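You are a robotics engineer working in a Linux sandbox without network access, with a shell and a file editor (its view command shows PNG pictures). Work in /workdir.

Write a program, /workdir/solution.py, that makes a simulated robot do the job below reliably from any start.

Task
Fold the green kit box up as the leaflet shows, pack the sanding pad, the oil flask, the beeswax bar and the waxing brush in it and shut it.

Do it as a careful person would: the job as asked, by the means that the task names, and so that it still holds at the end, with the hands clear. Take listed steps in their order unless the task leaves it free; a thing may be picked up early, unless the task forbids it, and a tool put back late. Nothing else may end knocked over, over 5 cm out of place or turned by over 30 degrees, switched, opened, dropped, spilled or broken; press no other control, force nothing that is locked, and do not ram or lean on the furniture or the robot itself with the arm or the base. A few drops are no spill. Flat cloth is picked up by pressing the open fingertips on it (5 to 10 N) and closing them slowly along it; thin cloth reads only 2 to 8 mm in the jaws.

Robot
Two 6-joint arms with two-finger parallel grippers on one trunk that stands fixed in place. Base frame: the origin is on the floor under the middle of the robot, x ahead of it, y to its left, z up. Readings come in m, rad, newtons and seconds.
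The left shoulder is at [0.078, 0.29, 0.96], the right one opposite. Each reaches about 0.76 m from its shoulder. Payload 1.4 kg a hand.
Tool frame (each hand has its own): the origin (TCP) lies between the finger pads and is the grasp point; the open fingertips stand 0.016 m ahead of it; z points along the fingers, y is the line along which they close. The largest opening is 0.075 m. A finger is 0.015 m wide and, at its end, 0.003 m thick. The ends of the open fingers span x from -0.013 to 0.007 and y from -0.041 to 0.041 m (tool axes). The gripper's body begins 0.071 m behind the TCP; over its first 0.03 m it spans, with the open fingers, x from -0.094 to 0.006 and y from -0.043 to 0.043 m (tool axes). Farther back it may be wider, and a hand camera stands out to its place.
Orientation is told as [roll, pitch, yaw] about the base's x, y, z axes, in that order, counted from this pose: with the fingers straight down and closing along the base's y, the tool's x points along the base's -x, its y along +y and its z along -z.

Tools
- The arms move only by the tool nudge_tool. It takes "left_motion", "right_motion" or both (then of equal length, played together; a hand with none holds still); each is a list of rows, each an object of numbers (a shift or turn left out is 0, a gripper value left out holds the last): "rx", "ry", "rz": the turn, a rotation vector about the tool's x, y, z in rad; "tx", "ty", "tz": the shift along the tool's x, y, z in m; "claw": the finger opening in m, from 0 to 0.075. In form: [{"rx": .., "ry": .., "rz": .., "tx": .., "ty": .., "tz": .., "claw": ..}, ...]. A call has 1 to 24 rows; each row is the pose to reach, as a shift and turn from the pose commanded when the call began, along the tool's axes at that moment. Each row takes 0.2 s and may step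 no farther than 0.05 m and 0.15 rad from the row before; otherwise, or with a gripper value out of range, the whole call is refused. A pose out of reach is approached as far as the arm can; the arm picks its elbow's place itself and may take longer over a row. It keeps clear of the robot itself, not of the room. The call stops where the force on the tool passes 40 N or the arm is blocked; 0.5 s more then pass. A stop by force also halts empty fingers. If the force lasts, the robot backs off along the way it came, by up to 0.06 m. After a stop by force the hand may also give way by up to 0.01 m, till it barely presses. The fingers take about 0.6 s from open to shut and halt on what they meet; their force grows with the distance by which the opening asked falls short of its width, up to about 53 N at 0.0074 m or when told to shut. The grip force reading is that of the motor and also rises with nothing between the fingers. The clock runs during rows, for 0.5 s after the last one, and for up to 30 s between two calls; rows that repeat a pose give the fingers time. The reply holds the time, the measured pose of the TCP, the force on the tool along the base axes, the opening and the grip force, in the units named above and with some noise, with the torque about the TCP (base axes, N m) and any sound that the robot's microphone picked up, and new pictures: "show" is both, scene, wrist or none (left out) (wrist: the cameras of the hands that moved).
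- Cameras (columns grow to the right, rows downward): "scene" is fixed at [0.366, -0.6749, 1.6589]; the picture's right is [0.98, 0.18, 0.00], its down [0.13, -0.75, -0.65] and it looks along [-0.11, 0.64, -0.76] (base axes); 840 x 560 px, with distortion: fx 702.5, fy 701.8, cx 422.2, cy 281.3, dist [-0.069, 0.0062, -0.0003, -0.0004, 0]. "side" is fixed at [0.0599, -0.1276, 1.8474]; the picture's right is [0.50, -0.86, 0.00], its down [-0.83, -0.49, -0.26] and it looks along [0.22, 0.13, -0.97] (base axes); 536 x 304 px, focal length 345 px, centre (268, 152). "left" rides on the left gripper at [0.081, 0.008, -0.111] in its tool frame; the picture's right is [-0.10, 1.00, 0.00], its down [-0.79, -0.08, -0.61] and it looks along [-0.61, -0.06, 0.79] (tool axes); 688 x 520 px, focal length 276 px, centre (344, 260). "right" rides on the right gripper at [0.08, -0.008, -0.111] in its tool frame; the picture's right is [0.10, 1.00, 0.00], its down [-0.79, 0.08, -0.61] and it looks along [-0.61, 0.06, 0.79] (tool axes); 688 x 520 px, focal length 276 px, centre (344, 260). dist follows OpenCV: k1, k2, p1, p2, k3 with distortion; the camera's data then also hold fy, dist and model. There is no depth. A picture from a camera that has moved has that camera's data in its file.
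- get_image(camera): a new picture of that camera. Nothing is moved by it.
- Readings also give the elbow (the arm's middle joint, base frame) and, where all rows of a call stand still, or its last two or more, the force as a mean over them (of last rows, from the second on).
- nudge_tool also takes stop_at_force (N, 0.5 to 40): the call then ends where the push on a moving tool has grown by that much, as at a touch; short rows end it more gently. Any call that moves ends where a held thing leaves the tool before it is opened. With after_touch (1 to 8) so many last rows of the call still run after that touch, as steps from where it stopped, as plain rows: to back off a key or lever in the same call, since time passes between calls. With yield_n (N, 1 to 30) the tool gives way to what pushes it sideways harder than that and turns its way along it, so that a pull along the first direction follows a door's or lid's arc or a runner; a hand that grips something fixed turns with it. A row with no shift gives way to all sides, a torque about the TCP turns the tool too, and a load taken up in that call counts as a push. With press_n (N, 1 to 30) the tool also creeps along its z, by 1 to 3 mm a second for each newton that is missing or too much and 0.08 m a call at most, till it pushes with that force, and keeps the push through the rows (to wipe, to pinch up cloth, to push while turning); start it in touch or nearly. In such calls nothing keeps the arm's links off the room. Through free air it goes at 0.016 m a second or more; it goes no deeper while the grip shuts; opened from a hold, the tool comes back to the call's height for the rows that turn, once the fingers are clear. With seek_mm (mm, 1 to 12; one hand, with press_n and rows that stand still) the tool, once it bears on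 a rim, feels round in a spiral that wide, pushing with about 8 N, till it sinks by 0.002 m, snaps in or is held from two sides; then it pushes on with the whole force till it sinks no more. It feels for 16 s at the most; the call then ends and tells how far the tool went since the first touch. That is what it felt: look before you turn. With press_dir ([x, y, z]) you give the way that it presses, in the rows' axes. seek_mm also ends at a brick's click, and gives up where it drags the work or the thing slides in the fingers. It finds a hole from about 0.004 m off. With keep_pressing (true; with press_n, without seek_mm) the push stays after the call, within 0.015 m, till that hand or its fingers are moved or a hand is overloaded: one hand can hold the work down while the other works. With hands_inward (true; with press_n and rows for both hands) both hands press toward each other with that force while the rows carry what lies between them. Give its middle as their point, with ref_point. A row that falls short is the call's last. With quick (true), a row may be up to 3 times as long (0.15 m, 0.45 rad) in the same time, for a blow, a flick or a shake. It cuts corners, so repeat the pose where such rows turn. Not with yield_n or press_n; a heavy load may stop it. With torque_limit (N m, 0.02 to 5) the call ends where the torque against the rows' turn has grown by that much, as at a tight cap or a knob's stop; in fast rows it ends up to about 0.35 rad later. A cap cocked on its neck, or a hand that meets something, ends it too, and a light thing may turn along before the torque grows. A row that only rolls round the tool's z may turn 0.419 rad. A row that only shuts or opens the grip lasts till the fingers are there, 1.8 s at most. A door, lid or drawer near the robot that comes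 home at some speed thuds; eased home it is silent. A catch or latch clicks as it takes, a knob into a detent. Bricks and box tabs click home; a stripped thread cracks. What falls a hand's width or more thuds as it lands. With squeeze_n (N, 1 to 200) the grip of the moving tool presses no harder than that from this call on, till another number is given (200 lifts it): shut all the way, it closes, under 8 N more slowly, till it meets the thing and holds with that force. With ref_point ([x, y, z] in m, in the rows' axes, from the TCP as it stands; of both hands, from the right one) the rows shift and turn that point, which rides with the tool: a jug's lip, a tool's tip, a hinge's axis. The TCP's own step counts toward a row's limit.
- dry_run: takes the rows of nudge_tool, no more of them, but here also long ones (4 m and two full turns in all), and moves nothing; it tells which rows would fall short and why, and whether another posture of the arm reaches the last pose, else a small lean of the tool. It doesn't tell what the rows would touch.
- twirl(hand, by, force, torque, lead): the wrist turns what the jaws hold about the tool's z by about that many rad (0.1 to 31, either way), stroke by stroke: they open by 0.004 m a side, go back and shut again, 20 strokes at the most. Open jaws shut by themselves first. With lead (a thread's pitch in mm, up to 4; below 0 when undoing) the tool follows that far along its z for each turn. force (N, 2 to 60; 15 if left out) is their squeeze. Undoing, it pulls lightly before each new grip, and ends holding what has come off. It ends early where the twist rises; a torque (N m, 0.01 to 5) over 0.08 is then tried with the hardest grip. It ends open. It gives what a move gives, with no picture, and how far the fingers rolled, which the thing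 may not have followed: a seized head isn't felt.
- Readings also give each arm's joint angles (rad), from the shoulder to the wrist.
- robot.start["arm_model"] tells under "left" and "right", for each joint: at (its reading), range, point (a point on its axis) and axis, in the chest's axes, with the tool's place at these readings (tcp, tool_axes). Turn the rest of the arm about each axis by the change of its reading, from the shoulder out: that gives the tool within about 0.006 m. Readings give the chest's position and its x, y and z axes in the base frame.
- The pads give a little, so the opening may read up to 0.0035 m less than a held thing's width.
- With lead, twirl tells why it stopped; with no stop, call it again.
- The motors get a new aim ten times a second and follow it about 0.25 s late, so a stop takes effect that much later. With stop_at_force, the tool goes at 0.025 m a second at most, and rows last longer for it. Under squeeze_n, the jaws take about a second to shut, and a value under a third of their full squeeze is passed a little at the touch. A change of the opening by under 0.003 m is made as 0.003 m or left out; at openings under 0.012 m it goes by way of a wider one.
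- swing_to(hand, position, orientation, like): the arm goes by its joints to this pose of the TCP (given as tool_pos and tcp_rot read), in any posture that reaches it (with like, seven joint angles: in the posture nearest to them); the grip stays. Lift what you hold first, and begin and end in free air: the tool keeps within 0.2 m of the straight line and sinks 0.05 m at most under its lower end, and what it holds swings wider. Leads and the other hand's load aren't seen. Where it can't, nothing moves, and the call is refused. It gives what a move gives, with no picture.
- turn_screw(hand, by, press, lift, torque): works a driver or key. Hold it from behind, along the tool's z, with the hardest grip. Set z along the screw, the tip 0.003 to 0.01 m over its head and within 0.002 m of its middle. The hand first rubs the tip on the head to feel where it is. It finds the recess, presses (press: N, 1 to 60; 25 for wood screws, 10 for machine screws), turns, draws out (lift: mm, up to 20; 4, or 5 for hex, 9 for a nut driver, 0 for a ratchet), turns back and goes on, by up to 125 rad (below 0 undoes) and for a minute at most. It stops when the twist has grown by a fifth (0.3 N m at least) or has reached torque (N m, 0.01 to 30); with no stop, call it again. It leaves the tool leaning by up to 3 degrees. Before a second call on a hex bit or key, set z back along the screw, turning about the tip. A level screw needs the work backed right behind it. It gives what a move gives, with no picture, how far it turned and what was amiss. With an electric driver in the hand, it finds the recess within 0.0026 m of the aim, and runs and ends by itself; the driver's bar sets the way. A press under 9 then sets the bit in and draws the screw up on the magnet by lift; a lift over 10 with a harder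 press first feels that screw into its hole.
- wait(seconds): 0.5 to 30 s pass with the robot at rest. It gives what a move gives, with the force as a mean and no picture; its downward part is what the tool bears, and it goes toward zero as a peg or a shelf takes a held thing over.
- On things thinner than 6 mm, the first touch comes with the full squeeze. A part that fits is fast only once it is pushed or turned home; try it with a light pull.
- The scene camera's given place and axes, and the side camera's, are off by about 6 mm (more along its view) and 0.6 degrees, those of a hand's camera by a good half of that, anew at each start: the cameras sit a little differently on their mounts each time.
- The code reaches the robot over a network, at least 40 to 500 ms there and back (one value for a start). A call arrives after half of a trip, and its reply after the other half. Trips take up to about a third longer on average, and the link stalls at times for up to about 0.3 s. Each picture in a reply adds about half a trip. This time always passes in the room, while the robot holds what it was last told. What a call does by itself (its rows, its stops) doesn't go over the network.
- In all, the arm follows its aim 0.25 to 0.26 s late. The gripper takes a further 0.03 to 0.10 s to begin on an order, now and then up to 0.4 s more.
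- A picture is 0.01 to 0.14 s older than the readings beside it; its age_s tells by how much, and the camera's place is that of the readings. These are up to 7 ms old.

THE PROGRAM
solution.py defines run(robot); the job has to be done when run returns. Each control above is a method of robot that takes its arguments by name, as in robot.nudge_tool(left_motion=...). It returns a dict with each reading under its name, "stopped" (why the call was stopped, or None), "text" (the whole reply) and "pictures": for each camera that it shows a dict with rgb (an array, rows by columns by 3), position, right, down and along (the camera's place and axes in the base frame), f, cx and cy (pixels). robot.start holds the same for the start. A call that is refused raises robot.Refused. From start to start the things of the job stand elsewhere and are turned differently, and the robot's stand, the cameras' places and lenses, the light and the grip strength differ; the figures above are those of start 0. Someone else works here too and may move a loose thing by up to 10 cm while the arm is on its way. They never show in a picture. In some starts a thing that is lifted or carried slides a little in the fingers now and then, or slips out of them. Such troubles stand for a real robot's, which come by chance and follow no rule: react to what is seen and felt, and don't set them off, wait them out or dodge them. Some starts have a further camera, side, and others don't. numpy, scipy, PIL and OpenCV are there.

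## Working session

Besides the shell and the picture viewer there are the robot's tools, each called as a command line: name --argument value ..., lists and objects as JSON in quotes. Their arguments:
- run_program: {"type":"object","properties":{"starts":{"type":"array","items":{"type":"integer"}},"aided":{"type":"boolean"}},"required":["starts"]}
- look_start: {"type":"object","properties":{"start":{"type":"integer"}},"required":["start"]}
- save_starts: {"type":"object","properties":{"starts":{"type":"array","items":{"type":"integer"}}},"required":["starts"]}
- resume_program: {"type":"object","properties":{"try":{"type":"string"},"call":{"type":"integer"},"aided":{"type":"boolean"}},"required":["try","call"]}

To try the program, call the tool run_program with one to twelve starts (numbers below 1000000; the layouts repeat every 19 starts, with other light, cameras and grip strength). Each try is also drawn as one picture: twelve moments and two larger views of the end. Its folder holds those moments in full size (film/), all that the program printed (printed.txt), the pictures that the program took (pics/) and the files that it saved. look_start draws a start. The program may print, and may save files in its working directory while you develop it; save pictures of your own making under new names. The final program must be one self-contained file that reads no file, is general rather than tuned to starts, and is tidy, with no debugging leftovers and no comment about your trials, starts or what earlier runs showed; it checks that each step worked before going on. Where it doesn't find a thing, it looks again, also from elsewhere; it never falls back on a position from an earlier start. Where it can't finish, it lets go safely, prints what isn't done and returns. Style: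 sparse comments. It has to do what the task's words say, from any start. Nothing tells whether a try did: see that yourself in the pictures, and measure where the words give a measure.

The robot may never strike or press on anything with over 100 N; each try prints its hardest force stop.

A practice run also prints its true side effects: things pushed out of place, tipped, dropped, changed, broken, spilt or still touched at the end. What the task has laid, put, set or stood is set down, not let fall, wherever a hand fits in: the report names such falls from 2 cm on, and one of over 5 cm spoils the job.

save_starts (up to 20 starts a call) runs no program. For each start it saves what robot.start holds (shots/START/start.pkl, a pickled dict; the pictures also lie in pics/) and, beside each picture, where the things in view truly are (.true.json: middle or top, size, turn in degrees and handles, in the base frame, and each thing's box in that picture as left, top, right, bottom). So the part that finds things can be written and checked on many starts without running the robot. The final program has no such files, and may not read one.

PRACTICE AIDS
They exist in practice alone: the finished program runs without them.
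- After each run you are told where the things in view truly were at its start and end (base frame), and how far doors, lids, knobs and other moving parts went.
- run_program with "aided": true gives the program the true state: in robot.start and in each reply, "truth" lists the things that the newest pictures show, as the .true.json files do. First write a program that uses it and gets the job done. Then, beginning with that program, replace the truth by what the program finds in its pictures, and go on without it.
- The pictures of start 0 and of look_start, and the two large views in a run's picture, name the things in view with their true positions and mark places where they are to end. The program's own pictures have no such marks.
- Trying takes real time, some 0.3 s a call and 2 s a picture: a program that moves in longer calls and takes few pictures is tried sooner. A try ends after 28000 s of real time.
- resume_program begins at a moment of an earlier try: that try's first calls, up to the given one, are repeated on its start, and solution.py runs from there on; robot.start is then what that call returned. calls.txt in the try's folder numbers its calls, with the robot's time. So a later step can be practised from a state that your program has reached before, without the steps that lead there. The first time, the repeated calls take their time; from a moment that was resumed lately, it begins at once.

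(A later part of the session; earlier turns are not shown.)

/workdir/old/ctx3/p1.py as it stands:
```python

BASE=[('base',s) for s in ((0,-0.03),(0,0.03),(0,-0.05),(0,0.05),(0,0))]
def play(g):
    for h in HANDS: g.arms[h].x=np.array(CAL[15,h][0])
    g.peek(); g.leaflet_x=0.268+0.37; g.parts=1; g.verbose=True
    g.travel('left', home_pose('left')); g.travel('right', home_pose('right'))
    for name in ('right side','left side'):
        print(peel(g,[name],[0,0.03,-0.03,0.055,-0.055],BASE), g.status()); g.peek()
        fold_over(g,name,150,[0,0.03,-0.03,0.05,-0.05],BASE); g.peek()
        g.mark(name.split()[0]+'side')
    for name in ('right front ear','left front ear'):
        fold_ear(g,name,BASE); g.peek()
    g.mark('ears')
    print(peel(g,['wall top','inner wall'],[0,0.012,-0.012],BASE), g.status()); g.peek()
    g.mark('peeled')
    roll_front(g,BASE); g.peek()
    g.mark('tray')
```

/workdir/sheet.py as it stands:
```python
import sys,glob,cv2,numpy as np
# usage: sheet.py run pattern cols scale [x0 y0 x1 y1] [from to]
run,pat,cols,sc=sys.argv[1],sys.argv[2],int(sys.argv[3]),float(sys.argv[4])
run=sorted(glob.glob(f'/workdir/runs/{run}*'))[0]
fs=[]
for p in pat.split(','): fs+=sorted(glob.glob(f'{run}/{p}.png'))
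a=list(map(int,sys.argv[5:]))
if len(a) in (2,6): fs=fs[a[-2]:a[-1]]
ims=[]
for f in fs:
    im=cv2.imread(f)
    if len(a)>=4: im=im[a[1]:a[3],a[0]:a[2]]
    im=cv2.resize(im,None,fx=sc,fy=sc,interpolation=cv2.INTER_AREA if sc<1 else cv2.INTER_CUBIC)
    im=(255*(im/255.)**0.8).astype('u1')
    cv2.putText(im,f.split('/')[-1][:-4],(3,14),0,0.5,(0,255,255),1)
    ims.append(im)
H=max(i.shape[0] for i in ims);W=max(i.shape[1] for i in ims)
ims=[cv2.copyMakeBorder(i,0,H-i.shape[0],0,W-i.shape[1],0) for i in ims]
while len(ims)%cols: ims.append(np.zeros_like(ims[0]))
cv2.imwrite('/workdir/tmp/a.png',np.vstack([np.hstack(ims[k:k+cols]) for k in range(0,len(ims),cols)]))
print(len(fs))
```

```bash
cd /workdir; cat src/eye.py src/survey.py
```

```text
# ---------------------------------------------------------------- pictures
GREEN = 0.09


def cam_pose(data):
    u, _, v = np.linalg.svd(np.c_[data['right'], data['down'], data['along']])
    return frame(u @ v, data['position'])


class Picture:
    def __init__(self, camera, data):
        self.camera = camera
        self.focal = np.array([data['f'], data.get('fy', data['f'])])
        self.centre = np.array([data['cx'], data['cy']]) - 0.5
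        self.dist = np.array(data.get('dist', np.zeros(5)), float)
        self.rgb = cv2.GaussianBlur(np.asarray(data['rgb'], np.float32), (0, 0), 0.7)
        red, green, blue = self.rgb.transpose(2, 0, 1)
        self.green = (green - np.maximum(red, 0.85 * blue)) / (cv2.GaussianBlur(green + red, (0, 0), 5) + 10)
        self.clear = np.ones(self.green.shape, np.float32)

    def project(self, C, pts):
        q = (np.asarray(pts) - C[:3, 3]) @ C[:3, :3]
        x, y = (q[:, :2] / np.maximum(q[:, 2:], 1e-3)).T
        r2, k = np.minimum(x * x + y * y, 2.0), self.dist
        scale = 1 + k[0] * r2 + k[1] * r2 * r2
        return np.c_[x * scale + 2 * k[2] * x * y + k[3] * (r2 + 2 * x * x), y * scale + k[2] * (r2 + 2 * y * y) + 2 * k[3] * x * y] * self.focal + self.centre

    def on_plane(self, C, uv, z):
        flat = cv2.undistortPoints(((np.asarray(uv, float) - self.centre) / self.focal).reshape(-1, 1, 2), np.eye(3), self.dist)[:, 0]
        rays = np.c_[flat, np.ones(len(flat))] @ C[:3, :3].T
        return C[:3, 3] + rays * ((z - C[2, 3]) / np.minimum(rays[:, 2], -1e-6))[:, None]

    def hide(self, C, spheres, margin):
        depth = (spheres[:, :3] - C[:3, 3]) @ C[:3, 2]
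        reach = np.linalg.norm(spheres[:, :3] - C[:3, 3], axis=1)
        for uv, r, d, far in zip(self.project(C, spheres[:, :3]), spheres[:, 3] + margin, depth, reach):
            if d > max(1.2 * r, 0.4 * far):
                cv2.circle(self.clear, tuple(int(a) for a in uv), int(self.focal[0] * r * far / d / np.sqrt(d * d - r * r)) + 1, 0, -1)


def sample(image, uv, outside=0.0):
    return map_coordinates(image, [uv[..., 1], uv[..., 0]], order=1, cval=outside)


# ---------------------------------------------------------------- the box's edges in a picture
NAMES = list(PANELS)
SLOTS = [np.array([(32 * s, 65.5), (32 * s, 69.8), (68.3 * s, 69.8), (68.3 * s, 65.5)]) / 1000 for s in (1, -1)]


def within(outline, point):
    return cv2.pointPolygonTest(np.float32(outline[:, :2]), (float(point[0]), float(point[1])), False) >= 0


def cut_edges():
    """Points along the card's cut edges, their outward directions (both in their panel's frame) and their panels."""
    flats = [apply(panel.flat, panel.outline) for panel in PANELS.values()]
    found = []
    for index, outline in list(enumerate(flats)) + [(0, np.c_[slot, np.full(4, CARD / 2)]) for slot in SLOTS]:
        own, hole = inv(PANELS[NAMES[index]].flat), outline is not flats[index]
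        for a, b in zip(outline, np.roll(outline, -1, 0)):
            length = np.linalg.norm(b - a)
            out = np.cross(b - a, EZ) / length
            out *= -1 if within(outline, (a + b) / 2 + 0.0005 * out) != hole else 1
            for t in np.linspace(0.004, length - 0.004, int(length / 0.006)):
                p = a + (b - a) * t / length
                tab = NAMES[index] == 'inner wall' and out[1] > 0.9 and 0.031 < abs(p[0]) < 0.069
                if hole or not (tab or any(within(flat, p + 0.0012 * out) for flat in flats)):
                    found.append((apply(own, p), own[:3, :3] @ out, index))
    return map(np.array, zip(*found))


def lineage(name):
    return [] if name is None else lineage(PANELS[name].parent) + [name]


EDGE_AT, EDGE_OUT, EDGE_PANEL = cut_edges()
CARRIES = np.array([[hinge in lineage(name) for hinge in NAMES[1:]] for name in NAMES])
HULLS = [ConvexHull(panel.outline[:, :2]).equations for panel in PANELS.values()]


def first_hit(box, eye, pts, owner):
    """How far along the rays to the points (1: at the point) they meet a panel other than their own."""
    hit = np.full(len(pts), np.inf)
    for index, F in enumerate(box.frames.values()):
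        start, rays = (eye - F[:3, 3]) @ F[:3, :3], (pts - eye) @ F[:3, :3]
        t = (np.sign(start[2]) * CARD / 3 - start[2]) / (rays[:, 2] + 1e-12)
        inside = ((start[:2] + t[:, None] * rays[:, :2]) @ HULLS[index][:, :2].T + HULLS[index][:, 2]).max(1) < 0
        hit = np.where(inside & (t > 0) & (owner != index), np.minimum(hit, t), hit)
    return hit


def visible_edges(picture, C, box, panels=None):
    """Where green card should end in the picture: the points, their pixels, the outward directions there, and their panels."""
    pick = np.isin(EDGE_PANEL, [NAMES.index(name) for name in panels or NAMES])
    owner, eye = EDGE_PANEL[pick], C[:3, 3]
    F = np.array(list(box.frames.values()))[owner]
    pts = np.einsum('nij,nj->ni', F[:, :3, :3], EDGE_AT[pick]) + F[:, :3, 3]
    out = np.einsum('nij,nj->ni', F[:, :3, :3], EDGE_OUT[pick])
    face = F[:, :3, 2] * np.sign(((eye - pts) * F[:, :3, 2]).sum(1))[:, None]
    pts += face * CARD / 2
    uv = picture.project(C, pts)
    along = picture.project(C, pts + 0.001 * np.cross(out, face)) - uv
    across = np.c_[along[:, 1], -along[:, 0]] / (np.linalg.norm(along, axis=1)[:, None] + 1e-9)
    per_mm = ((picture.project(C, pts + 0.001 * out) - uv) * across).sum(1)
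    across *= np.sign(per_mm)[:, None]
    cut = ((picture.project(C, pts - CARD * face) - uv) * across).sum(1)
    step = out * np.minimum(0.002 / (np.abs(per_mm) + 1e-9), 0.01)[:, None]
    seen = (first_hit(box, eye, pts - step, owner) > 1) & (np.abs(per_mm) > 0.2) & (np.linalg.norm(along, axis=1) > 0.15)
    seen &= (first_hit(box, eye, pts + step, owner) > np.where(cut > 1.3, 1, 99)) & ((pts - eye) @ C[:3, 2] > 0.03)
    seen &= (sample(picture.clear, uv + 4 * across) > 0.99) & (sample(picture.clear, uv - 4 * across) > 0.99)
    return pts[seen], uv[seen], across[seen], owner[seen]


def find_edges(picture, uv, across, reach):
    """The offset from each pixel, within its reach, at which the green ends; NaN where it doesn't."""
    offsets = np.arange(-int(np.max(reach, initial=0)) - 2.5, int(np.max(reach, initial=0)) + 3, 0.5)
    at = uv[:, None] + offsets[:, None] * across[:, None]
    green = sample(picture.green, at)
    drop = (green[:, :-4] - green[:, 4:]) * (green[:, :-4] > GREEN / 2) * (green[:, 4:] < 0.7 * green[:, :-4]) * (sample(picture.clear, at[:, 4:]) > 0.99)
    share = np.abs(offsets[2:-2]) / (np.reshape(reach, (-1, 1)) + 0.5)
    best = np.clip((np.minimum(drop, 0.12 + 0.1 * drop) * (1 - 0.5 * share) * (share <= 1)).argmax(1), 3, len(offsets) - 8)
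    rows = np.arange(len(uv))[:, None]
    peak = (green[:, :-4] - green[:, 4:])[rows, best[:, None] + np.arange(-3, 4)].clip(1e-3) ** 3
    offset = offsets[2:-2][best] + peak @ np.arange(-1.5, 2, 0.5) / peak.sum(1)
    return np.where(drop[rows[:, 0], best] > 0.05, offset, np.nan)


def edge_slopes(picture, C, box, pts, across, owner):
    """How the edges shift in the picture with the camera's pose, the box's pose and its folds."""
    q = (pts - C[:3, 3]) @ C[:3, :3]
    own = np.c_[across, -(across * q[:, :2]).sum(1) / q[:, 2]] * picture.focal[0] / q[:, 2:]
    world = own @ C[:3, :3].T
    F = np.array(list(box.frames.values()))[1:]
    folds = -np.einsum('nhi,hi->nh', np.cross(pts[:, None] - F[:, :3, 3], world[:, None]), F[:, :3, 1]) * CARRIES[owner] * rad(1)
    return np.c_[np.cross(own, q), -own, world[:, :2], np.cross(pts - box.pose[:3, 3], world)[:, 2], folds]


def fingertip(picture, uv):
    """The pixel of a fingertip that stands out against the green near uv, or None."""
    zoom, half = 4, 16
    grid = np.stack(np.meshgrid(*2 * [np.arange(-half, half, 1 / zoom)]), -1) + uv
    green = sample(picture.green, grid)
    around = np.median(green[:6 * zoom])
    count, parts = cv2.connectedComponents(np.uint8(green < (around + np.percentile(green[-3 * zoom:], 10)) / 2))
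    if around < GREEN or count != 2 or not parts[-1].any() or parts[0].any() or parts[:half * zoom, [0, -1]].any():
        return None
    top = parts.any(1).argmax()
    return np.array([grid[top:top + 2 * zoom][parts[top:top + 2 * zoom] > 0][:, 0].mean(), grid[top, 0, 1]])


def twist(v):
    return frame(expm(v[:3]), v[3:6])


def box_at(v):
    return Box(frame(expm(EZ * v[2]), (v[0], v[1], TABLE)), zip(NAMES, np.r_[0, v[3:]]))


class Sight:
    """One running estimate of both arms' calibration, the fixed cameras' mounts, and the box's pose and folds."""
    PARTS = {'left': slice(0, 22), 'right': slice(22, 44), 'scene': slice(44, 50), 'side': slice(50, 56)}
    BOX = 56

    def __init__(self, arms, pictures):
        self.arms = arms
        self.mounts = {name: cam_pose(data) for name, data in pictures.items() if name not in HANDS}
        self.x = np.r_[PRIOR_MEAN, PRIOR_MEAN, np.zeros(12 + 2 + len(NAMES))]
        self.cov = np.diag(np.r_[PRIOR_SD, PRIOR_SD, ([0.008] * 3 + [0.006, 0.006, 0.012]) * 2, 0.02, 0.02, 0.06, np.full(len(NAMES) - 1, 0.1)] ** 2)
        self.known = None, None
        for hand in HANDS:
            arms[hand].x = self.x[self.PARTS[hand]]

    @property
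    def box(self):
        if not np.array_equal(self.known[0], self.x[self.BOX:]):
            self.known = self.x[self.BOX:].copy(), box_at(self.x[self.BOX:])
        return self.known[1]

    def expect(self, angles, doubt=3.0):
        for name, angle in angles.items():
            i = self.BOX + 2 + NAMES.index(name)
            self.x[i], self.cov[i], self.cov[:, i] = angle, 0, 0
            self.cov[i, i] = doubt ** 2

    def loosen(self, shift):
        self.cov[self.BOX:self.BOX + 3, self.BOX:self.BOX + 3] += np.diag([1, 1, 50]) * shift ** 2

    def drift(self, hand):
        """A new posture brings errors of its own."""
        i = self.PARTS[hand].start + np.arange(10, 16)
        self.cov[i, i] += np.repeat([0.0006, 0.0005], 3) ** 2

    def camera(self, name, x=None):
        x = (self.x if x is None else x)[self.PARTS[name]]
        if name not in HANDS:
            return self.mounts[name] @ twist(x)
        arm = self.arms[name]
        return arm.true_pose(arm.q, arm.lag, x) @ arm.camera_mount(x)

    def slopes(self, name, measure):
        base = measure(self.x)
        out = np.zeros((len(base), len(self.x)))
        for i in np.arange(len(self.x))[self.PARTS[name]]:
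            out[:, i] = (measure(self.x + 1e-5 * (np.arange(len(self.x)) == i)) - base) / 1e-5
        return out

    def prepare(self, name, data):
        picture, C = Picture(name, data), self.camera(name)
        for hand, arm in self.arms.items():
            spheres = arm_spheres(hand, arm.pose, arm.width, arm.q)
            picture.hide(C, spheres[SETBACK < 0.1] if hand == name else spheres, 0.005 if hand == name else 0.015)
        picture.shake = 0.05
        if name in HANDS:
            picture.clear[345:, 140:580] = 0
            picture.shake = 0.4 + 0.4 * np.linalg.norm(self.arms[name].strain)
        return picture

    def see_fingers(self, picture):
        arm = self.arms[picture.camera]
        for side in (1, -1) if arm.width > 0.03 else (0,) if arm.width < 0.001 else ():
            def pixel(x):
                return picture.project(arm.camera_mount(x[self.PARTS[arm.hand]]), [APEX + [0, side * (arm.width / 2 + APEX_Y), 0]])[0]
            uv = fingertip(picture, pixel(self.x))
            if uv is not None:
                H, miss = self.slopes(arm.hand, pixel), uv - pixel(self.x)
                weight = np.linalg.inv(H @ self.cov @ H.T + np.eye(2))
                if miss @ weight @ miss < 14:
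                    self.x += self.cov @ H.T @ weight @ miss
                    self.cov -= self.cov @ H.T @ weight @ H @ self.cov

    def fit(self, picture, panels=None, commit=True):
        """Lays the box's edges onto the picture; where most of them are found there, the estimate takes that up."""
        C0 = self.camera(picture.camera)

        def offset(x):
            D = inv(C0) @ self.camera(picture.camera, x)
            return np.r_[logm(D[:3, :3]), D[:3, 3]]
        H = np.vstack([self.slopes(picture.camera, offset), np.eye(len(self.x))[self.BOX:]])
        prior = H @ self.cov @ H.T
        prior[:6, :6] += np.diag(np.repeat([0.004, 0.001], 3) * picture.shake) ** 2
        z, info = np.zeros(len(H)), np.linalg.inv(prior)
        for scale in 3 * 0.62 ** np.arange(8):
            C, box = C0 @ twist(z), box_at(self.x[self.BOX:] + z[6:])
            pts, uv, across, owner = visible_edges(picture, C, box, panels)
            if len(pts) < 15:
                return 0.0
            J = edge_slopes(picture, C, box, pts, across, owner)
            reach = np.clip(scale * np.sqrt(((J @ prior) * J).sum(1)), 3, 60)
            miss = find_edges(picture, uv, across, reach)
            ok = np.isfinite(miss)
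            noise = 1.0 + 0.0005 * picture.focal[0] / ((pts[ok] - C[:3, 3]) @ C[:3, 2])
            goal = miss[ok] + J[ok] @ z
            for width in (0.6, 0.3, 0.2):
                weight = 1 / (noise ** 2 + (0.3 * reach[ok]) ** 2) / (1 + ((goal - J[ok] @ z) / (width * reach[ok] + 0.5 * noise)) ** 2) ** 2
                cov = np.linalg.inv(info + (J[ok].T * weight) @ J[ok])
                z = cov @ (J[ok].T * weight) @ goal
        found = (np.abs(goal - J[ok] @ z) < noise).sum() / len(pts)
        self.last = (C0 @ twist(z), box_at(self.x[self.BOX:] + z[6:]), len(pts), z @ info @ z)
        if found > 0.6 and commit:
            gain = self.cov @ H.T @ info
            self.x += gain @ z
            self.cov -= gain @ (prior - cov) @ gain.T
            self.cov = (self.cov + self.cov.T) / 2
        return found

    def locate(self, pictures):
        """Searches the whole table for the box, folded as it is thought to be."""
        cell, pad = 0.005, 70
        xs, ys = np.arange(-pad, 110 + pad) * cell + 0.15, np.arange(-pad, 170 + pad) * cell - 0.3
        box = self.box.moved(np.eye(4))
        pts = np.vstack([apply(box.frames[name], [(x, y, 0) for x in np.arange(p.low[0] + 0.004, p.high[0], 0.02) for y in np.arange(p.low[1] + 0.004, p.high[1], 0.02)
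                                                 if within(p.outline, (x, y))]) for name, p in PANELS.items()])
        level = np.round(pts[:, 2] / 0.015).astype(int)
        layers = {}
        for k in set(level):
            grid = np.stack(np.meshgrid(xs, ys, [TABLE + CARD + 0.015 * k], indexing='ij'), -1).reshape(-1, 3)
            votes = [sample(np.clip(picture.green / GREEN - 1, -1, 0.5) * picture.clear, picture.project(C, grid)) * (0.4 if picture.camera in HANDS else 1)
                     for picture, C in pictures]
            layers[k] = sum(votes).reshape(len(xs), len(ys))
        best = (-np.inf,)
        for yaw in rad(np.arange(0, 360, 3)):
            cells = np.round(pts @ expm(EZ * yaw).T / cell).astype(int) + pad
            score = sum(layers[k][i:i + 110, j:j + 170] for k, (i, j, _) in zip(level, cells))
            i, j = np.unravel_index(score.argmax(), score.shape)
            best = max(best, (score[i, j], xs[pad + i], ys[pad + j], yaw))
        self.x[self.BOX:self.BOX + 3] = best[1:]
        self.loosen(0.012)


APEX, APEX_Y = np.array([0.004, 0, TIP_Z]), 0.0024


# ---------------------------------------------------------------- getting to know the place
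def find_box(rig, pictures):
    sight = rig.sight
    sight.locate([(picture, sight.camera(picture.camera)) for picture in pictures])
    return max([sight.fit(picture) for picture in sorted(pictures, key=lambda picture: picture.camera in HANDS)])


def find_leaflet(rig, pictures):
    """The pose of the leaflet, from the line along which table turns into paper; None if that isn't seen."""
    cell, length = 0.004, 105
    near = rig.box.pose[0, 3] + 0.05
    grid = np.stack(np.meshgrid(np.arange(0, 0.3, cell), np.arange(-0.45, 0.45, cell), [0], indexing='ij'), -1)[:, :, 0]
    best = (0.08, None)
    for yaw in range(-12, 13):
        F = frame(turn(EZ, yaw), (near, rig.box.pose[1, 3], TABLE))
        votes, weights = 0, 0.2
        for picture in pictures:
            uv = picture.project(rig.sight.camera(picture.camera), apply(F, grid.reshape(-1, 3))).reshape(*grid.shape[:2], 2)
            red, green, blue = (sample(picture.rgb[..., i], uv) + 5 for i in range(3))
            pale, clear = blue / np.maximum(red, green), sample(picture.clear, uv)
            weight = clear[4:] * clear[:-4] * (1 if picture.camera == 'scene' else 0.3)
            votes += weight * np.clip(np.minimum(np.log(blue[4:] / blue[:-4]), 2 * (pale[4:] - pale[:-4])), -0.1, 0.3)
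            weights += weight
        score = cv2.blur(votes / weights, (length, 3), borderType=cv2.BORDER_CONSTANT) * (1 - grid[2:-2, :, 0])
        i, j = np.unravel_index(score.argmax(), score.shape)
        if score[i, j] > best[0]:
            best = score[i, j], frame(turn(EZ, yaw) @ turn(EY, 33), apply(F, grid[i + 2, j]))
    return best[1]


def viewing(hand, target, option):
    swing, lean, roll, distance = option
    way = BASES[hand] - target
    R = turn(EZ, deg(np.arctan2(way[1], way[0])) + swing) @ turn(EY, lean) @ turn(EZ, 180 - swing + roll) @ DOWN
    return at_point(R, target, (-0.01, 0, distance))


def calibrate(rig, hand):
    """The hand looks at the blank in several postures, which shows how far its readings are off."""
    s = 1 if hand == 'left' else -1
    for spot, wish in (((0, -0.03), (0, 0, 0)), ((0, -0.08), (-50 * s, 35, -70 * s)), ((0, -0.03), (0, 35, 0)), ((0, 0), (55 * s, 35, 80 * s)), ((0, -0.03), (0, 12, 95 * s))):
        target = apply(rig.box.pose, (*spot, 0))
        options = [(((np.array(change) / (25, 10, 25, 0.03)) ** 2).sum(), np.r_[wish, 0.11] + change)
                   for change in product((0, 25, -25), (0, 10, 20), (0, 25, -25), (0, 0.04))]
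        option, _ = rig.choose(hand, options, lambda o: [Step(viewing(hand, target, o), OPEN)], rig.spheres(other(hand)), 12, True)
        if option is not None:
            rig.travel(hand, viewing(hand, target, option), OPEN)
            rig.look(hand)
```

```bash
cd /workdir; tail -32 runs/022_start12/log.txt; cat shots/15/pics/*scene.true.json 2>/dev/null | head -c 3500; ls shots/15 shots/15/pics
```

```text
   234 l  err [-0.3  1.   0. ] load [-0.2 -0.4  0.2] w 0/-1 g 45 iw=18 ls=76 lfe=84 rs=73 rfe=82 | 0.419 0.146 175
   235 l  err [-1.9  0.5 -0. ] load [-0.1 -0.   0.1] w 0/-1 g 45 iw=18 ls=76 lfe=84 rs=73 rfe=82 | 0.419 0.146 175
   236 l  err [-1.3 -1.  -1.3] load [-0.1  0.2  0.7] w 0/-1 g 45 iw=18 ls=76 lfe=84 rs=73 rfe=82 | 0.419 0.146 175
   237 l wt:9 iw:9 err [ 0.3  4.  -1.3] load [-0.1 -0.6  0.6] w 0/0 g 45 iw=18 ls=76 lfe=84 rs=73 rfe=82 | 0.419 0.146 175
   238 l fw:8 wt:10 iw:10 err [-0.9  0.4  0.4] load [ 0.1 -1.3  1. ] w 0/0 g 45 fw=5 wt=4 iw=25 ls=76 lfe=84 rs=73 rfe=82 | 0.419 0.146 175
   239 l fw:16 wt:11 iw:11 err [-0.6 -1.3  0. ] load [ 0.4 -1.3  1. ] w 0/0 g 46 fw=10 wt=6 iw=30 ls=76 lfe=84 rs=73 rfe=82 | 0.419 0.146 175
   240 l fw:23 wt:12 iw:12 err [-0.5 -1.3 -1.4] load [ 0.2 -1.3  1.6] w 0/0 g 45 fw=13 wt=8 iw=32 ls=76 lfe=84 rs=73 rfe=82 | 0.419 0.146 175
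   241 l fw:28 wt:14 iw:14 err [-0.8 -0.8 -1. ] load [ 0.4 -1.4  1.4] w 0/0 g 45 fw=19 wt=9 iw=35 ls=76 lfe=84 rs=73 rfe=82 | 0.419 0.146 175
   242 l fw:33 wt:17 err [-0.9  2.  -1. ] load [ 0.8 -2.   2.1] w 0/0 g 45 fw=22 wt=11 iw=40 ls=76 lfe=84 rs=73 rfe=82 | 0.419 0.146 175
   243 l fw:38 wt:19 err [0.2 2.1 0.4] load [ 0.9 -2.4  1.9] w 0/0 g 45 fw=30 wt=11 iw=41 ls=76 lfe=84 rs=73 rfe=82 | 0.419 0.146 175
   244 l fw:43 wt:22 iw:22 err [-0.  -0.9  2.4] load [ 0.8 -2.1  1.2] w 0/0 g 45 fw=39 wt=12 iw=41 ls=76 lfe=84 rs=73 rfe=82 | 0.419 0.146 175
   245 l fw:48 wt:24 iw:24 err [ 0.8 -1.1  2.7] load [ 0.8 -2.   0.5] w 0/0 g 46 fw=47 wt=11 iw=40 ls=76 lfe=84 rs=73 rfe=82 | 0.419 0.146 175
   246 l fw:53 wt:27 iw:27 err [ 1.4 -0.7  0.8] load [ 0.4 -1.8  0.4] w 0/0 g 45 fw=57 wt=9 iw=36 ls=76 lfe=84 rs=73 rfe=82 | 0.419 0.146 175
   247 l fw:57 wt:29 iw:29 err [1.2 2.5 1.3] load [ 0.2 -2.9 -1.1] w 13/13 g 0 fw=64 wt=9 iw=35 ls=76 lfe=84 rs=73 rfe=82 | 0.419 0.146 175
   248 l fw:62 wt:32 iw:32 err [-1.1 -1.3  2. ] load [ 0.7 -2.7 -2.7] w 37/37 g 0 fw=73 wt=9 iw=35 ls=76 lfe=84 rs=73 rfe=84 | 0.419 0.146 175
   249 l fw:67 wt:34 iw:34 err [-0.9 -3.3  3.2] load [ 0.5 -2.  -3.5] w 60/60 g 1 fw=81 wt=9 iw=35 ls=76 lfe=87 rs=73 rfe=86 | 0.419 0.146 175
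   250 l fw:72 wt:36 iw:36 err [-0.4 -7.8  0.6] load [-0.3 -1.1 -3.6] w 47/47 g 0 fw=91 wt=9 iw=35 ls=76 lfe=93 rs=73 rfe=95 | 0.419 0.146 175
   251 l fw:78 wt:36 iw:36 err [-0.5 -7.   1.1] load [-0.5 -2.3 -2.8] w 50/50 g 0 fw=95 wt=10 iw=36 ls=75 lfe=110 rs=73 rfe=106 | 0.419 0.146 175
   252 l fw:84 wt:36 iw:36 err [-0.6 -7.8  2.2] load [-0.4 -3.2 -2.1] w 55/55 g 0 fw=97 wt=13 iw=40 ls=74 lfe=120 rs=72 rfe=116 | 0.419 0.146 175
   253 l fw:90 wt:36 iw:36 err [-0.8 -6.1  5.9] load [ 0.7 -6.1 -3.5] w 60/60 g 2 fw=100 wt=11 iw=40 ls=69 lfe=127 rs=71 rfe=131 | 0.419 0.146 175
   254 l fw:90 wt:36 iw:36 err [-1.4 -6.6  4. ] load [ 0.4 -5.8 -3.7] w 60/60 g 2 fw=101 wt=10 iw=39 ls=68 lfe=131 rs=70 rfe=138 | 0.419 0.146 175
   255 l fw:90 wt:41 iw:41 err [-1.6 -5.9  5.4] load [ 0.7 -6.2 -6. ] w 60/60 g 2 fw=104 wt=11 iw=40 ls=67 lfe=140 rs=69 rfe=145 | 0.419 0.146 175
   256 l fw:90 wt:47 iw:47 err [-0.5 -9.1  3.3] load [ 0.3 -4.4 -5.6] w 57/56 g 1 fw=108 wt=17 iw=45 ls=63 lfe=150 rs=63 rfe=150 | 0.419 0.146 175
   257 l fw:90 wt:53 iw:53 err [ -0.3 -11.3   4.9] load [ 0.1 -4.  -6.2] w 50/50 g 1 fw=110 wt=25 iw=46 ls=60 lfe=150 rs=60 rfe=150 | 0.419 0.146 175
   258 l fw:90 wt:59 iw:59 err [ -0.3 -15.5   5.4] load [ 0.2 -3.  -6.9] w 44/44 g 1 fw=116 wt=28 iw=46 ls=53 lfe=154 rs=53 rfe=155 | 0.419 0.146 175
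   259 l fw:90 wt:65 iw:65 err [ -0.4 -16.7   4. ] load [ 0.2 -2.7 -8.1] w 37/38 g 5 fw=119 wt=38 iw=53 ls=49 lfe=157 rs=49 rfe=157 | 0.419 0.146 175
  STOPPED stopped in row 1 (left hand): the held thing left the tool; the commanded pose is now the measured one
  STOP call 260 left rows 1 q [-11.4  41.   94.   41.8  11.5  -7.6] last [-12.5  43.5  95.   38.7  11.6  -7.9]
SETBACK stopped in row 1 (left hand): the held thing left the tool; the commanded pose is now the measured one
=> fw=120 wt=49 iw=54 ls=46 lfe=164 rs=46 rfe=164 | 0.419 0.146 175
TROUBLE gave up
END 263 317.1 fw=120 wt=49 iw=54 ls=46 lfe=164 rs=46 rfe=164 | 0.419 0.146 175
{"time_s": 0.0, "things": [{"name": "green kit box", "centre": [0.437, 0.067, 0.741], "size": [0.183, 0.148, 0.003], "yaw": 166.0, "tilt": 0, "foot_top_z": [0.74, 0.743], "box": [371, 321, 476, 401]}, {"name": "sanding pad", "centre": [0.413, -0.312, 0.749], "size": [0.066, 0.04, 0.018], "yaw": 79.0, "tilt": 0, "foot_top_z": [0.74, 0.758], "box": [395, 186, 414, 213]}, {"name": "green kit box inside", "top": [0.437, 0.066, 0.743], "size": [0.156, 0.111], "yaw": 166.0}, {"name": "oil flask", "centre": [0.683, -0.333, 0.749], "size": [0.071, 0.036, 0.019], "yaw": 162.0, "tilt": 0, "foot_top_z": [0.74, 0.759], "box": [262, 200, 297, 218]}, {"name": "beeswax bar", "centre": [0.541, -0.334, 0.749], "size": [0.06, 0.034, 0.018], "yaw": 72.0, "tilt": 0, "foot_top_z": [0.74, 0.758], "box": [335, 187, 355, 214]}, {"name": "waxing brush", "centre": [0.314, -0.339, 0.749], "size": [0.068, 0.028, 0.019], "yaw": -85.0, "tilt": 0, "foot_top_z": [0.74, 0.759], "box": [437, 170, 457, 197]}, {"name": "green kit box right back ear", "centre": [0.298, -0.001, 0.741], "handles": [[0.297, -0.024, 0.741]], "moves": "turns", "axis": [-0.97, 0.24, 0.0], "pivot":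 [0.305, 0.027, 0.741], "now": 0.0, "shut_open": [90.0, 0.0], "box": [477, 300, 503, 329]}, {"name": "green kit box right lid wing", "centre": [0.285, -0.1, 0.741], "handles": [[0.266, -0.109, 0.741]], "moves": "turns", "axis": [0.24, 0.97, 0.0], "pivot": [0.305, -0.102, 0.741], "now": 0.0, "shut_open": [90.0, 0.0], "box": [474, 258, 497, 299]}, {"name": "green kit box right side", "centre": [0.322, 0.096, 0.741], "moves": "turns", "axis": [0.24, 0.97, 0.0], "pivot": [0.348, 0.089, 0.741], "now": 0.0, "shut_open": [90.0, 0.0], "box": [475, 328, 505, 402]}, {"name": "green kit box lid flap", "centre": [0.368, -0.211, 0.741], "handles": [[0.364, -0.226, 0.741]], "moves": "turns", "axis": [-0.97, 0.24, 0.0], "pivot": [0.373, -0.19, 0.741], "now": 0.0, "shut_open": [90.0, 0.0], "box": [394, 224, 472, 244]}, {"name": "green kit box back wall", "centre": [0.413, -0.031, 0.741], "moves": "turns", "axis": [-0.97, 0.24, 0.0], "pivot": [0.419, -0.005, 0.741], "now": -0.0, "shut_open": [90.0, 0.0], "box": [380, 297, 476, 326]}, {"name": "green kit box lid", "centre": [0.39, -0.123, 0.741], "moves": "turns", "axis": [-0.97, 0.24, 0.0], "pivot": [0.406, -0.056, 0.741], "now": -0.0, "shut_open": [90.0, 0.0], "box": [384, 240, 475, 302]}, {"name": "green kit box right front ear", "centre": [0.347, 0.193, 0.741], "handles": [[0.356, 0.214, 0.741]], "moves": "turns", "axis": [0.97, -0.24, 0.0], "pivot": [0.339, 0.165, 0.741], "now": -0.0, "shut_open": [90.0, 0.0], "box": [476, 399, 504, 435]}, {"name": "green kit box left lid wing", "centre": [0.493, -0.152, 0.741], "handles": [[0.506, -0.169, 0.741]], "moves": "turns", "axis": [-0.24, -0.97, 0.0], "pivot": [0.474, -0.144, 0.741], "now": 0.0, "shut_open": [90.0, 0.0], "box": [365, 243, 391, 294]}, {"name": "green kit box left back ear",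 "centre": [0.527, -0.058, 0.741], "handles": [[0.512, -0.078, 0.741]], "moves": "turns", "axis": [-0.97, 0.24, 0.0], "pivot": [0.535, -0.03, 0.741], "now": 0.0, "shut_open": [90.0, 0.0], "box": [353, 294, 381, 323]}, {"name": "green kit box front wall", "centre": [0.461, 0.165, 0.741], "moves": "turns", "axis": [0.97, -0.24, 0.0], "pivot": [0.455, 0.139, 0.741], "now": -0.0, "shut_open": [90.0, 0.0], "box": [366, 395, 476, 432]}]}shots/15:
pics
start.pkl

shots/15/pics:
000_left.json
000_left.png
000_left.true.json
000_right.json
000_right.png
000_right.true.json
000_scene.json
000_scene.png
000_scene.true.json
000_side.json
000_side.png
000_side.true.json
```

```bash
cd /workdir; python3 sheet.py 022_start15 'pics/348*,pics/349*,pics/350*,film/11*' 2 0.9
```

```text
4
```

View /workdir/tmp/a.png

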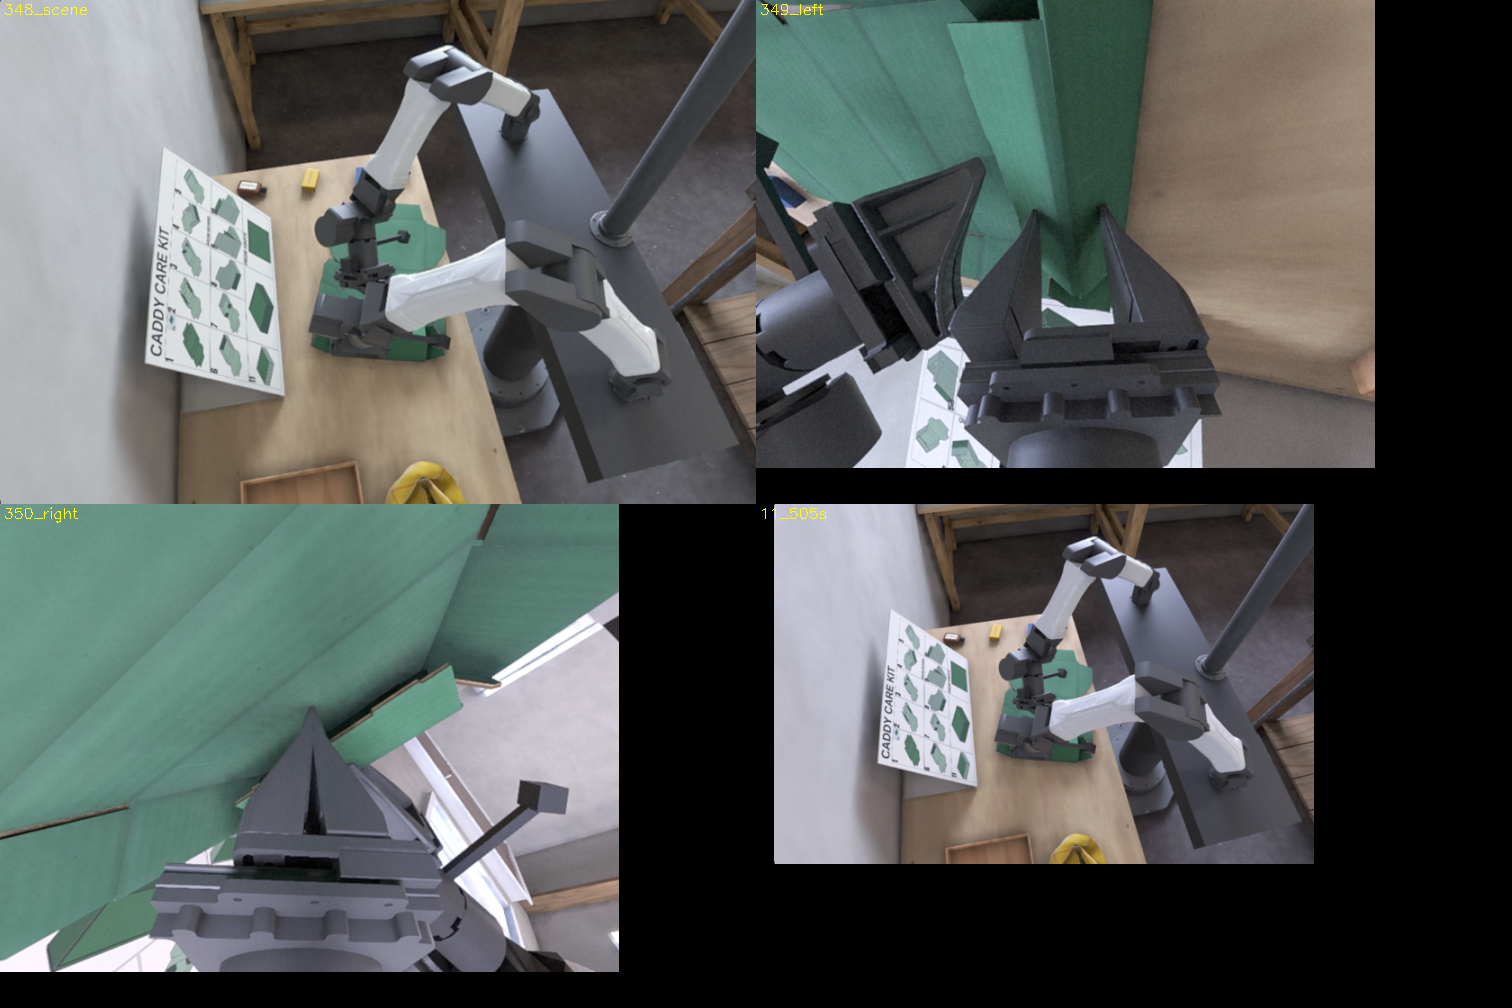

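View /workdir/start0/pics/000_scene.png

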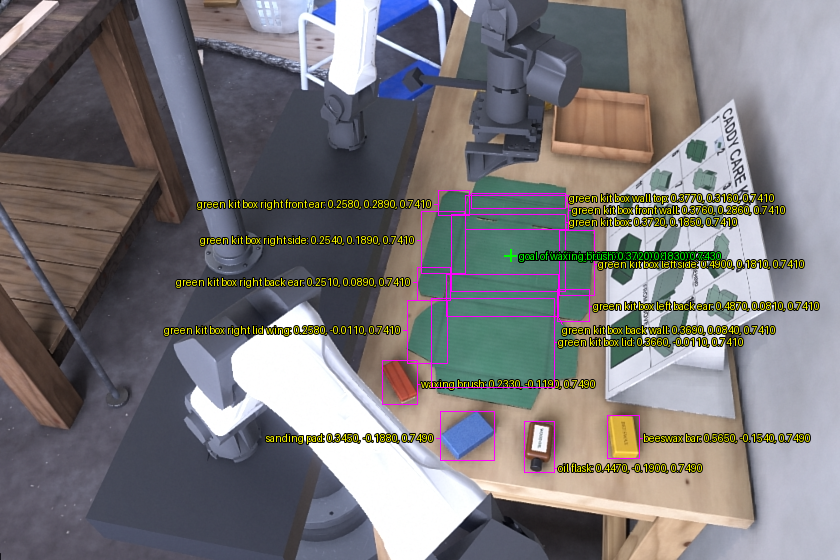

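```bash
cd /workdir; grep -n "fold the left side" -A32 runs/022_start12/log.txt | cut -c1-150; grep -n "fold the right side" -A28 runs/022_start5/log.txt | cut -c1-150
```

```text
37:l fold the left side ((0.03, 5, 0, 180), None) cost -0.5 reach 0.0 {'arm': -1}
38-  69 look left 0.84 [ 0.4 -1.5 -0.4] ls=18 | 0.407 0.145 175  TRUE ls=18 | 0.417 0.145 175
39-   70 l  err [-1.1 -1.3 -1.6] load [-0.4  0.2  0.2] w 0/-1 g 44 ls=18 | 0.417 0.145 175
40-   71 l  err [-0. -1.  1.] load [-0.3  0.2 -0.1] w 0/-1 g 44 ls=18 | 0.417 0.145 175
41-   72 l  err [-0.2  1.1  0.1] load [-0.4 -0.   0.2] w 0/-1 g 44 ls=18 | 0.417 0.145 175
42-   73 l  err [ 3.4  1.4 -4.3] load [-1.   0.2  1.2] w 0/0 g 44 ls=18 | 0.417 0.145 175
43-   74 l ls:26 err [-0.   0.7 -1.6] load [-2.7  0.4  1.5] w 0/0 g 44 ls=29 | 0.417 0.145 175
44-   75 l ls:35 err [-0.4  0.7 -2.2] load [-3.8  0.4  1.5] w 0/0 g 43 ls=37 | 0.417 0.145 175
45-   76 l ls:43 err [-0.8  0.8 -3.2] load [-4.9  0.4  1.4] w 0/0 g 44 ls=45 | 0.417 0.145 175
46-   77 l ls:52 err [-2.9  0.5 -3.8] load [-5.9  0.6  1.6] w 0/0 g 44 ls=54 | 0.417 0.145 175
47-   78 l ls:61 err [-1.4  0.8 -4.2] load [-5.6  0.5  1.2] w 0/0 g 44 ls=59 | 0.416 0.145 175
48-   79 l ls:69 err [-1.7  0.7 -2.4] load [-5.4  0.4  0.5] w 0/0 g 44 ls=68 | 0.416 0.145 175
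49-   80 l ls:78 err [-3.4  0.8  0.2] load [-5.1  0.3  0.1] w 0/0 g 44 ls=79 | 0.416 0.145 175
50-   81 l ls:86 err [-20.7   0.6  -1.6] load [-4.  -0.1 -2.3] w 0/0 g 44 ls=108 | 0.416 0.145 175
51-   82 l ls:95 err [-12.6   0.9  -4.5] load [-4.2  0.3 -0.7] w 0/0 g 44 ls=108 | 0.416 0.145 175
52-   83 l ls:104 err [-4.6  1.  -4.3] load [-4.5  0.5 -0.3] w 0/0 g 44 ls=108 | 0.416 0.145 175
53-   84 l ls:112 err [-2.1  0.8 -4.2] load [-4.7  0.6 -0.6] w 0/0 g 44 ls=112 | 0.416 0.145 175
54-   85 l ls:121 err [-2.4  1.  -4.8] load [-4.4  0.6 -1.1] w 0/0 g 43 ls=122 | 0.416 0.145 175
55-   86 l ls:129 err [-3.2  1.  -6. ] load [-4.4  0.8 -0.5] w 0/0 g 44 ls=134 | 0.416 0.145 175
56-   87 l ls:138 err [ 0.6  1.  -3.4] load [-3.7  0.5 -1.7] w 0/0 g 44 ls=134 | 0.416 0.145 175
57-   88 l ls:146 err [ 5.4  0.8 -0.7] load [-3.6  0.5 -2.9] w 0/0 g 44 ls=135 | 0.416 0.145 175
58-   89 l ls:155 err [11.   0.7 -0.4] load [-4.3  0.8 -2.9] w 0/0 g 43 ls=135 | 0.416 0.145 175
59-   90 l ls:155 err [10.6  0.7 -1.8] load [-5.1  1.1 -2.3] w 0/0 g 44 ls=135 | 0.416 0.145 175
60-=> ls=76 | 0.416 0.145 175
61-   holder right tip err [-12.   -1.9  -7.9] load [  0.5  -0.7 -20.7] F [-1.1 -2.4 22.1]
62-l lift the right side ((0, -15, 0, 0, 50), None) cost -2.6 reach 0.0 {}
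63-  95 look left 0.85 [-0.2  0.8 -0.5] ls=76 lfe=-2 | 0.407 0.144 175  TRUE ls=76 | 0.416 0.145 175
64-   96 l  err [-1.8 -0.5 -1.5] load [-0.3  1.5  2.4] w 74/-1 g 0 ls=76 | 0.416 0.145 175
65-   97 l  err [-1.9  0.1 -0.6] load [-0.3  1.2  1.9] w 74/-1 g 0 ls=76 | 0.416 0.145 175
66-   98 l  err [-1.2  0.5 -0.1] load [-0.   0.8  1.1] w 74/-1 g 0 ls=76 | 0.416 0.145 175
67-   99 l  err [ 3.   4.5 -0.7] load [  6.1  -1.1 -10.2] w 74/74 g 2 ls=76 | 0.416 0.145 175
68-   101 l  err [-3.8  4.7 -0.6] load [  7.6  -2.4 -13.1] w 50/74 g 6 ls=76 rs=2 | 0.417 0.145 175
69-   103 l rs:27 err [ 1.8 -0.5 -1.9] load [  4.4   0.4 -10.5] w 48/53 g 7 ls=76 rs=26 | 0.417 0.145 175
72:r fold the right side ((0.05, -5, 15, 180), None) cost -0.6 reach 0.3 {'stand': -1}
73-  117 look right 0.96 [-0.9 -0.8 -0.1] ls=79 rs=15 | 0.348 0.142 -153  TRUE ls=79 rs=14 | 0.353 0.141 -153
74-   118 r  err [-2.9 -2.9 -3.3] load [ 0.1 -0.1  0.7] w 0/-1 g 41 ls=79 rs=14 | 0.353 0.141 -153
75-   119 r  err [2.2 0.3 1.4] load [-0.2 -0.1  0.6] w 0/-1 g 41 ls=79 rs=14 | 0.353 0.141 -153
76-   120 r  err [ 1.2  2.4 -0.2] load [-0.6 -1.4  2.7] w 0/-1 g 41 ls=79 rs=14 | 0.353 0.141 -153
77-   121 r  err [-1.9  1.4  0.7] load [-0.  -0.4  0.7] w 0/0 g 42 ls=79 rs=15 | 0.353 0.141 -153
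78-   122 r rs:23 err [-3.1  1.3 -0.3] load [ 1.1 -0.3  1. ] w 0/0 g 42 ls=79 rs=18 | 0.353 0.141 -153
79-   123 r rs:32 err [-4.2  1.1 -1.2] load [ 2.1 -0.5  1.6] w 0/0 g 42 ls=79 rs=25 | 0.353 0.141 -153
80-   124 r rs:41 err [-4.8  0.6 -0.1] load [3.6 0.  1. ] w 0/0 g 41 ls=79 rs=33 | 0.353 0.141 -153
81-   125 r rs:50 err [-5.4  0.4  0.1] load [ 4.6  0.6 -0.2] w 0/0 g 41 ls=79 rs=38 | 0.353 0.141 -153
82-   126 r rs:58 err [-6.4 -0.1  1. ] load [ 5.6  1.  -0.6] w 0/0 g 42 ls=79 rs=46 | 0.353 0.141 -153
83-   127 r rs:67 err [-10.1  -0.1   3.2] load [ 7.   1.5 -1.2] w 0/0 g 42 ls=79 rs=52 | 0.353 0.141 -153
84-   128 r rs:76 err [-5.6 -0.2 10.4] load [ 8.4  3.4 -5.2] w 0/0 g 41 ls=79 rs=68 | 0.353 0.141 -153
85-   129 r rs:85 err [14.   0.1 12.9] load [ 5.7  2.4 -4.5] w 0/0 g 42 ls=79 rs=100 | 0.353 0.141 -153
86-   130 r rs:94 err [18.5 -0.2  9.8] load [ 4.8  1.  -2.5] w 0/0 g 42 ls=79 rs=115 | 0.353 0.141 -153
87-   131 r rs:102 err [14.6  0.6  8.9] load [ 3.1  0.4 -2.6] w 0/0 g 41 ls=79 rs=118 | 0.353 0.141 -153
88-   132 r rs:111 err [10.7  0.7  7.1] load [ 2.8  0.8 -3.6] w 0/0 g 42 ls=79 rs=121 | 0.353 0.141 -153
89-   133 r rs:120 err [4.4 1.1 5. ] load [ 2.4  0.4 -3.2] w 0/0 g 42 ls=79 rs=122 | 0.353 0.141 -153
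90-   134 r rs:129 err [1.5 0.6 3.2] load [ 2.3  0.3 -3.3] w 0/0 g 42 ls=79 rs=127 | 0.353 0.141 -153
91-   135 r rs:137 err [-3.6 -0.6 -0.9] load [ 2.6  0.1 -2.9] w 0/0 g 42 ls=79 rs=133 | 0.353 0.141 -153
92-   136 r rs:146 err [-6.1 -0.6  1.6] load [ 3.1  0.5 -4.5] w 0/0 g 42 ls=79 rs=135 | 0.353 0.141 -153
93-   137 r rs:155 err [-8.4 -0.8  4.8] load [ 4.6  1.9 -8.6] w 0/0 g 42 ls=79 rs=138 rfe=-5 rbe=-5 | 0.353 0.141 -153
94-   138 r rs:155 err [-7.4 -1.   3.8] load [  5.2   2.  -11.6] w 0/0 g 42 ls=79 rs=140 rfe=-10 rbe=-10 | 0.353 0.141 -153
95-=> ls=79 rs=79 | 0.353 0.141 -153
96-MARK sides 141 t 232.0 ls=79 rs=79 | 0.353 0.141 -153
97-TROUBLE no way to fold the right front ear
98-END 141 232.0 ls=79 rs=79 | 0.353 0.141 -153
```

```bash
cd /workdir; cat tmp/lab.py tmp/s2.py tmp/ed.py; sed -n 150,200p sim.py; ls tmp/*.pkl | head -30
```

```text
import sys,time,os; sys.path.insert(0,'/workdir'); os.chdir('/workdir/tmp')
import sim
for f in 'kin arm box geo eye rig survey fold dev'.split(): exec(compile(open(f'/workdir/src/{f}.py').read(), f, 'exec'))
BACKLASH*=0; PRIOR_MEAN[6:10]=0; DevRig.blind=True
def begin(n, **P):
    r=sim.Sim(n, **P); g=DevRig(r); g.peek(); g.leaflet=frame(turn(EY,33),(sim.EDGE[n]+0.37,0.05,TABLE))
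    return r,g
def save(r,g,name): pickle.dump((r,dump(g)),open(f'st_{name}.pkl','wb'))
def load(name):
    r,d=pickle.load(open(f'st_{name}.pkl','rb')); r.touch={}; r.frames=[]; r.start=r.reply()
    return r,DevRig(r,base64.b64encode(zlib.compress(d)))
def touches(r):
    print(sorted({(a.split('_')[0] if 'finger' not in a or a.split('_')[1] in ('16',) else a, b) for a,b in r.touch if not a.endswith('_16')}))
BASE=[('base',s) for s in ((0,-0.03),(0,0.03),(0,-0.05),(0,0.05),(0,0))]
exec(open('/workdir/tmp/lab.py').read()); exec(open('/workdir/src/p1.py').read())
for n in sys.argv[1:]:
    r,g=begin(int(n)); t=time.time(); LOG=open(f'log{n}.txt','w')
    g.mark=lambda name: (say('MARK',name,r.d.time,g.status()), g.__dict__.pop('mark'), save(r,g,name+n), setattr(g,'mark',m)); m=g.mark
    try:
        for h in HANDS: g.travel(h, home_pose(h))
        sides(g); ears(g,'front'); front(g)
    except Trouble as e: say('TROUBLE',e); print('TROUBLE',e)
    print(n,round(time.time()-t),round(r.d.time),g.status(),flush=True); touches(r)
def sub(f,a,b,n=1):
    f='/workdir/'+f; s=open(f).read(); assert a in s,(f,a); open(f,'w').write(s.replace(a,b) if n==0 else s.replace(a,b,n))
def cut(f,a,b,new):
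    f='/workdir/'+f; s=open(f).read(); i=s.index(a); j=s.index(b,i) if b else len(s); open(f,'w').write(s[:i]+new+s[j:])
            n = m.geom(g).name; t = m.geom_type[g]; z = m.geom_size[g]
            if n in ('', 'table', 'leaflet'): continue
            if t == 6: v = np.array([(x, y, w) for x in (-1, 1) for y in (-1, 1) for w in (-1, 1)]) * z
            elif t == 7: i = m.geom_dataid[g]; v = m.mesh_vert[m.mesh_vertadr[i]:][:m.mesh_vertnum[i]]
            else: v = np.array([(z[0] * np.cos(a), z[0] * np.sin(a), w * (z[1] if t != 2 else z[0])) for a in np.arange(8) * np.pi / 4 for w in (-1, 1)])
            H = ConvexHull(v)
            col = (60, 170, 80) if n in PAN else (200, 120, 60) if n in ITEMS else (120, 120, 230) if n.startswith('left') else (230, 150, 120)
            out.append((g, v, H.simplices, H.equations[:, :3], np.array(col)))
        return out
    def draw(s, frames, views=((-60, 30),), size=300, span=0.42, centre=(0, -0.03, 0.06), cols=6, out='/workdir/tmp/a.png'):
        S = s.solids(); tiles = []
        for az, el in views:
          for f in frames:
            e = np.array([np.cos(rad(el)) * np.cos(rad(az)), np.cos(rad(el)) * np.sin(rad(az)), np.sin(rad(el))]); r = unit(np.cross(EZ, e)) if el < 89.9 else -EY
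            B = frames[0]['B']; yaw = expm(EZ * np.arctan2(B[1, 0], B[0, 0])); V = np.array([r, np.cross(r, e), e]) @ yaw.T; c = np.r_[B[:2, 3], 0.74] + yaw @ centre
            im = np.full((size, size, 3), 235, 'u1'); zb = np.full((size, size), -9.)
            for g, v, tri, nrm, col in S:
                R = f['mat'][g].reshape(3, 3); p = (v @ R.T + f['pos'][g] - c) @ V.T; p[:, :2] = p[:, :2] / span * size + size / 2; nn = nrm @ R.T @ V.T
                for t, n in zip(tri, nn):
                    if n[2] < 0.02: continue
                    q = p[t]; lo = np.maximum(q[:, :2].min(0).astype(int), 0); hi = np.minimum(q[:, :2].max(0).astype(int) + 2, size)
                    if (hi <= lo).any(): continue
                    mk = np.zeros((hi[1] - lo[1], hi[0] - lo[0]), 'u1'); cv2.fillConvexPoly(mk, ((q[:, :2] - lo) * 16).astype('i4'), 1, shift=4)
                    yy, xx = np.mgrid[lo[1]:hi[1], lo[0]:hi[0]]; z = np.clip(q[0, 2] - (n[0] * (xx - q[0, 0]) + n[1] * (yy - q[0, 1])) / n[2] * span / size, q[:, 2].min(), q[:, 2].max())
                    sub = zb[lo[1]:hi[1], lo[0]:hi[0]]; ok = (mk > 0) & (z > sub); sub[ok] = z[ok]
                    im[lo[1]:hi[1], lo[0]:hi[0]][ok] = col * (0.62 + 0.38 * n @ unit([.5, -.7, .5]))
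            cv2.putText(im, f"{f['t']:.1f}", (3, 14), 0, .45, (0, 0, 0)); im[-1] = 0; im[:, -1] = 0; tiles.append(im)
        while len(tiles) % cols: tiles.append(tiles[0] * 0)
        cv2.imwrite(out, np.vstack([np.hstack(tiles[i:i + cols]) for i in range(0, len(tiles), cols)]))
tmp/cal.pkl
tmp/leaflets.pkl
tmp/st_ears.pkl
tmp/st_frontears15.pkl
tmp/st_peeled15.pkl
tmp/st_sides.pkl
tmp/st_sides15.pkl
tmp/st_tray.pkl
```

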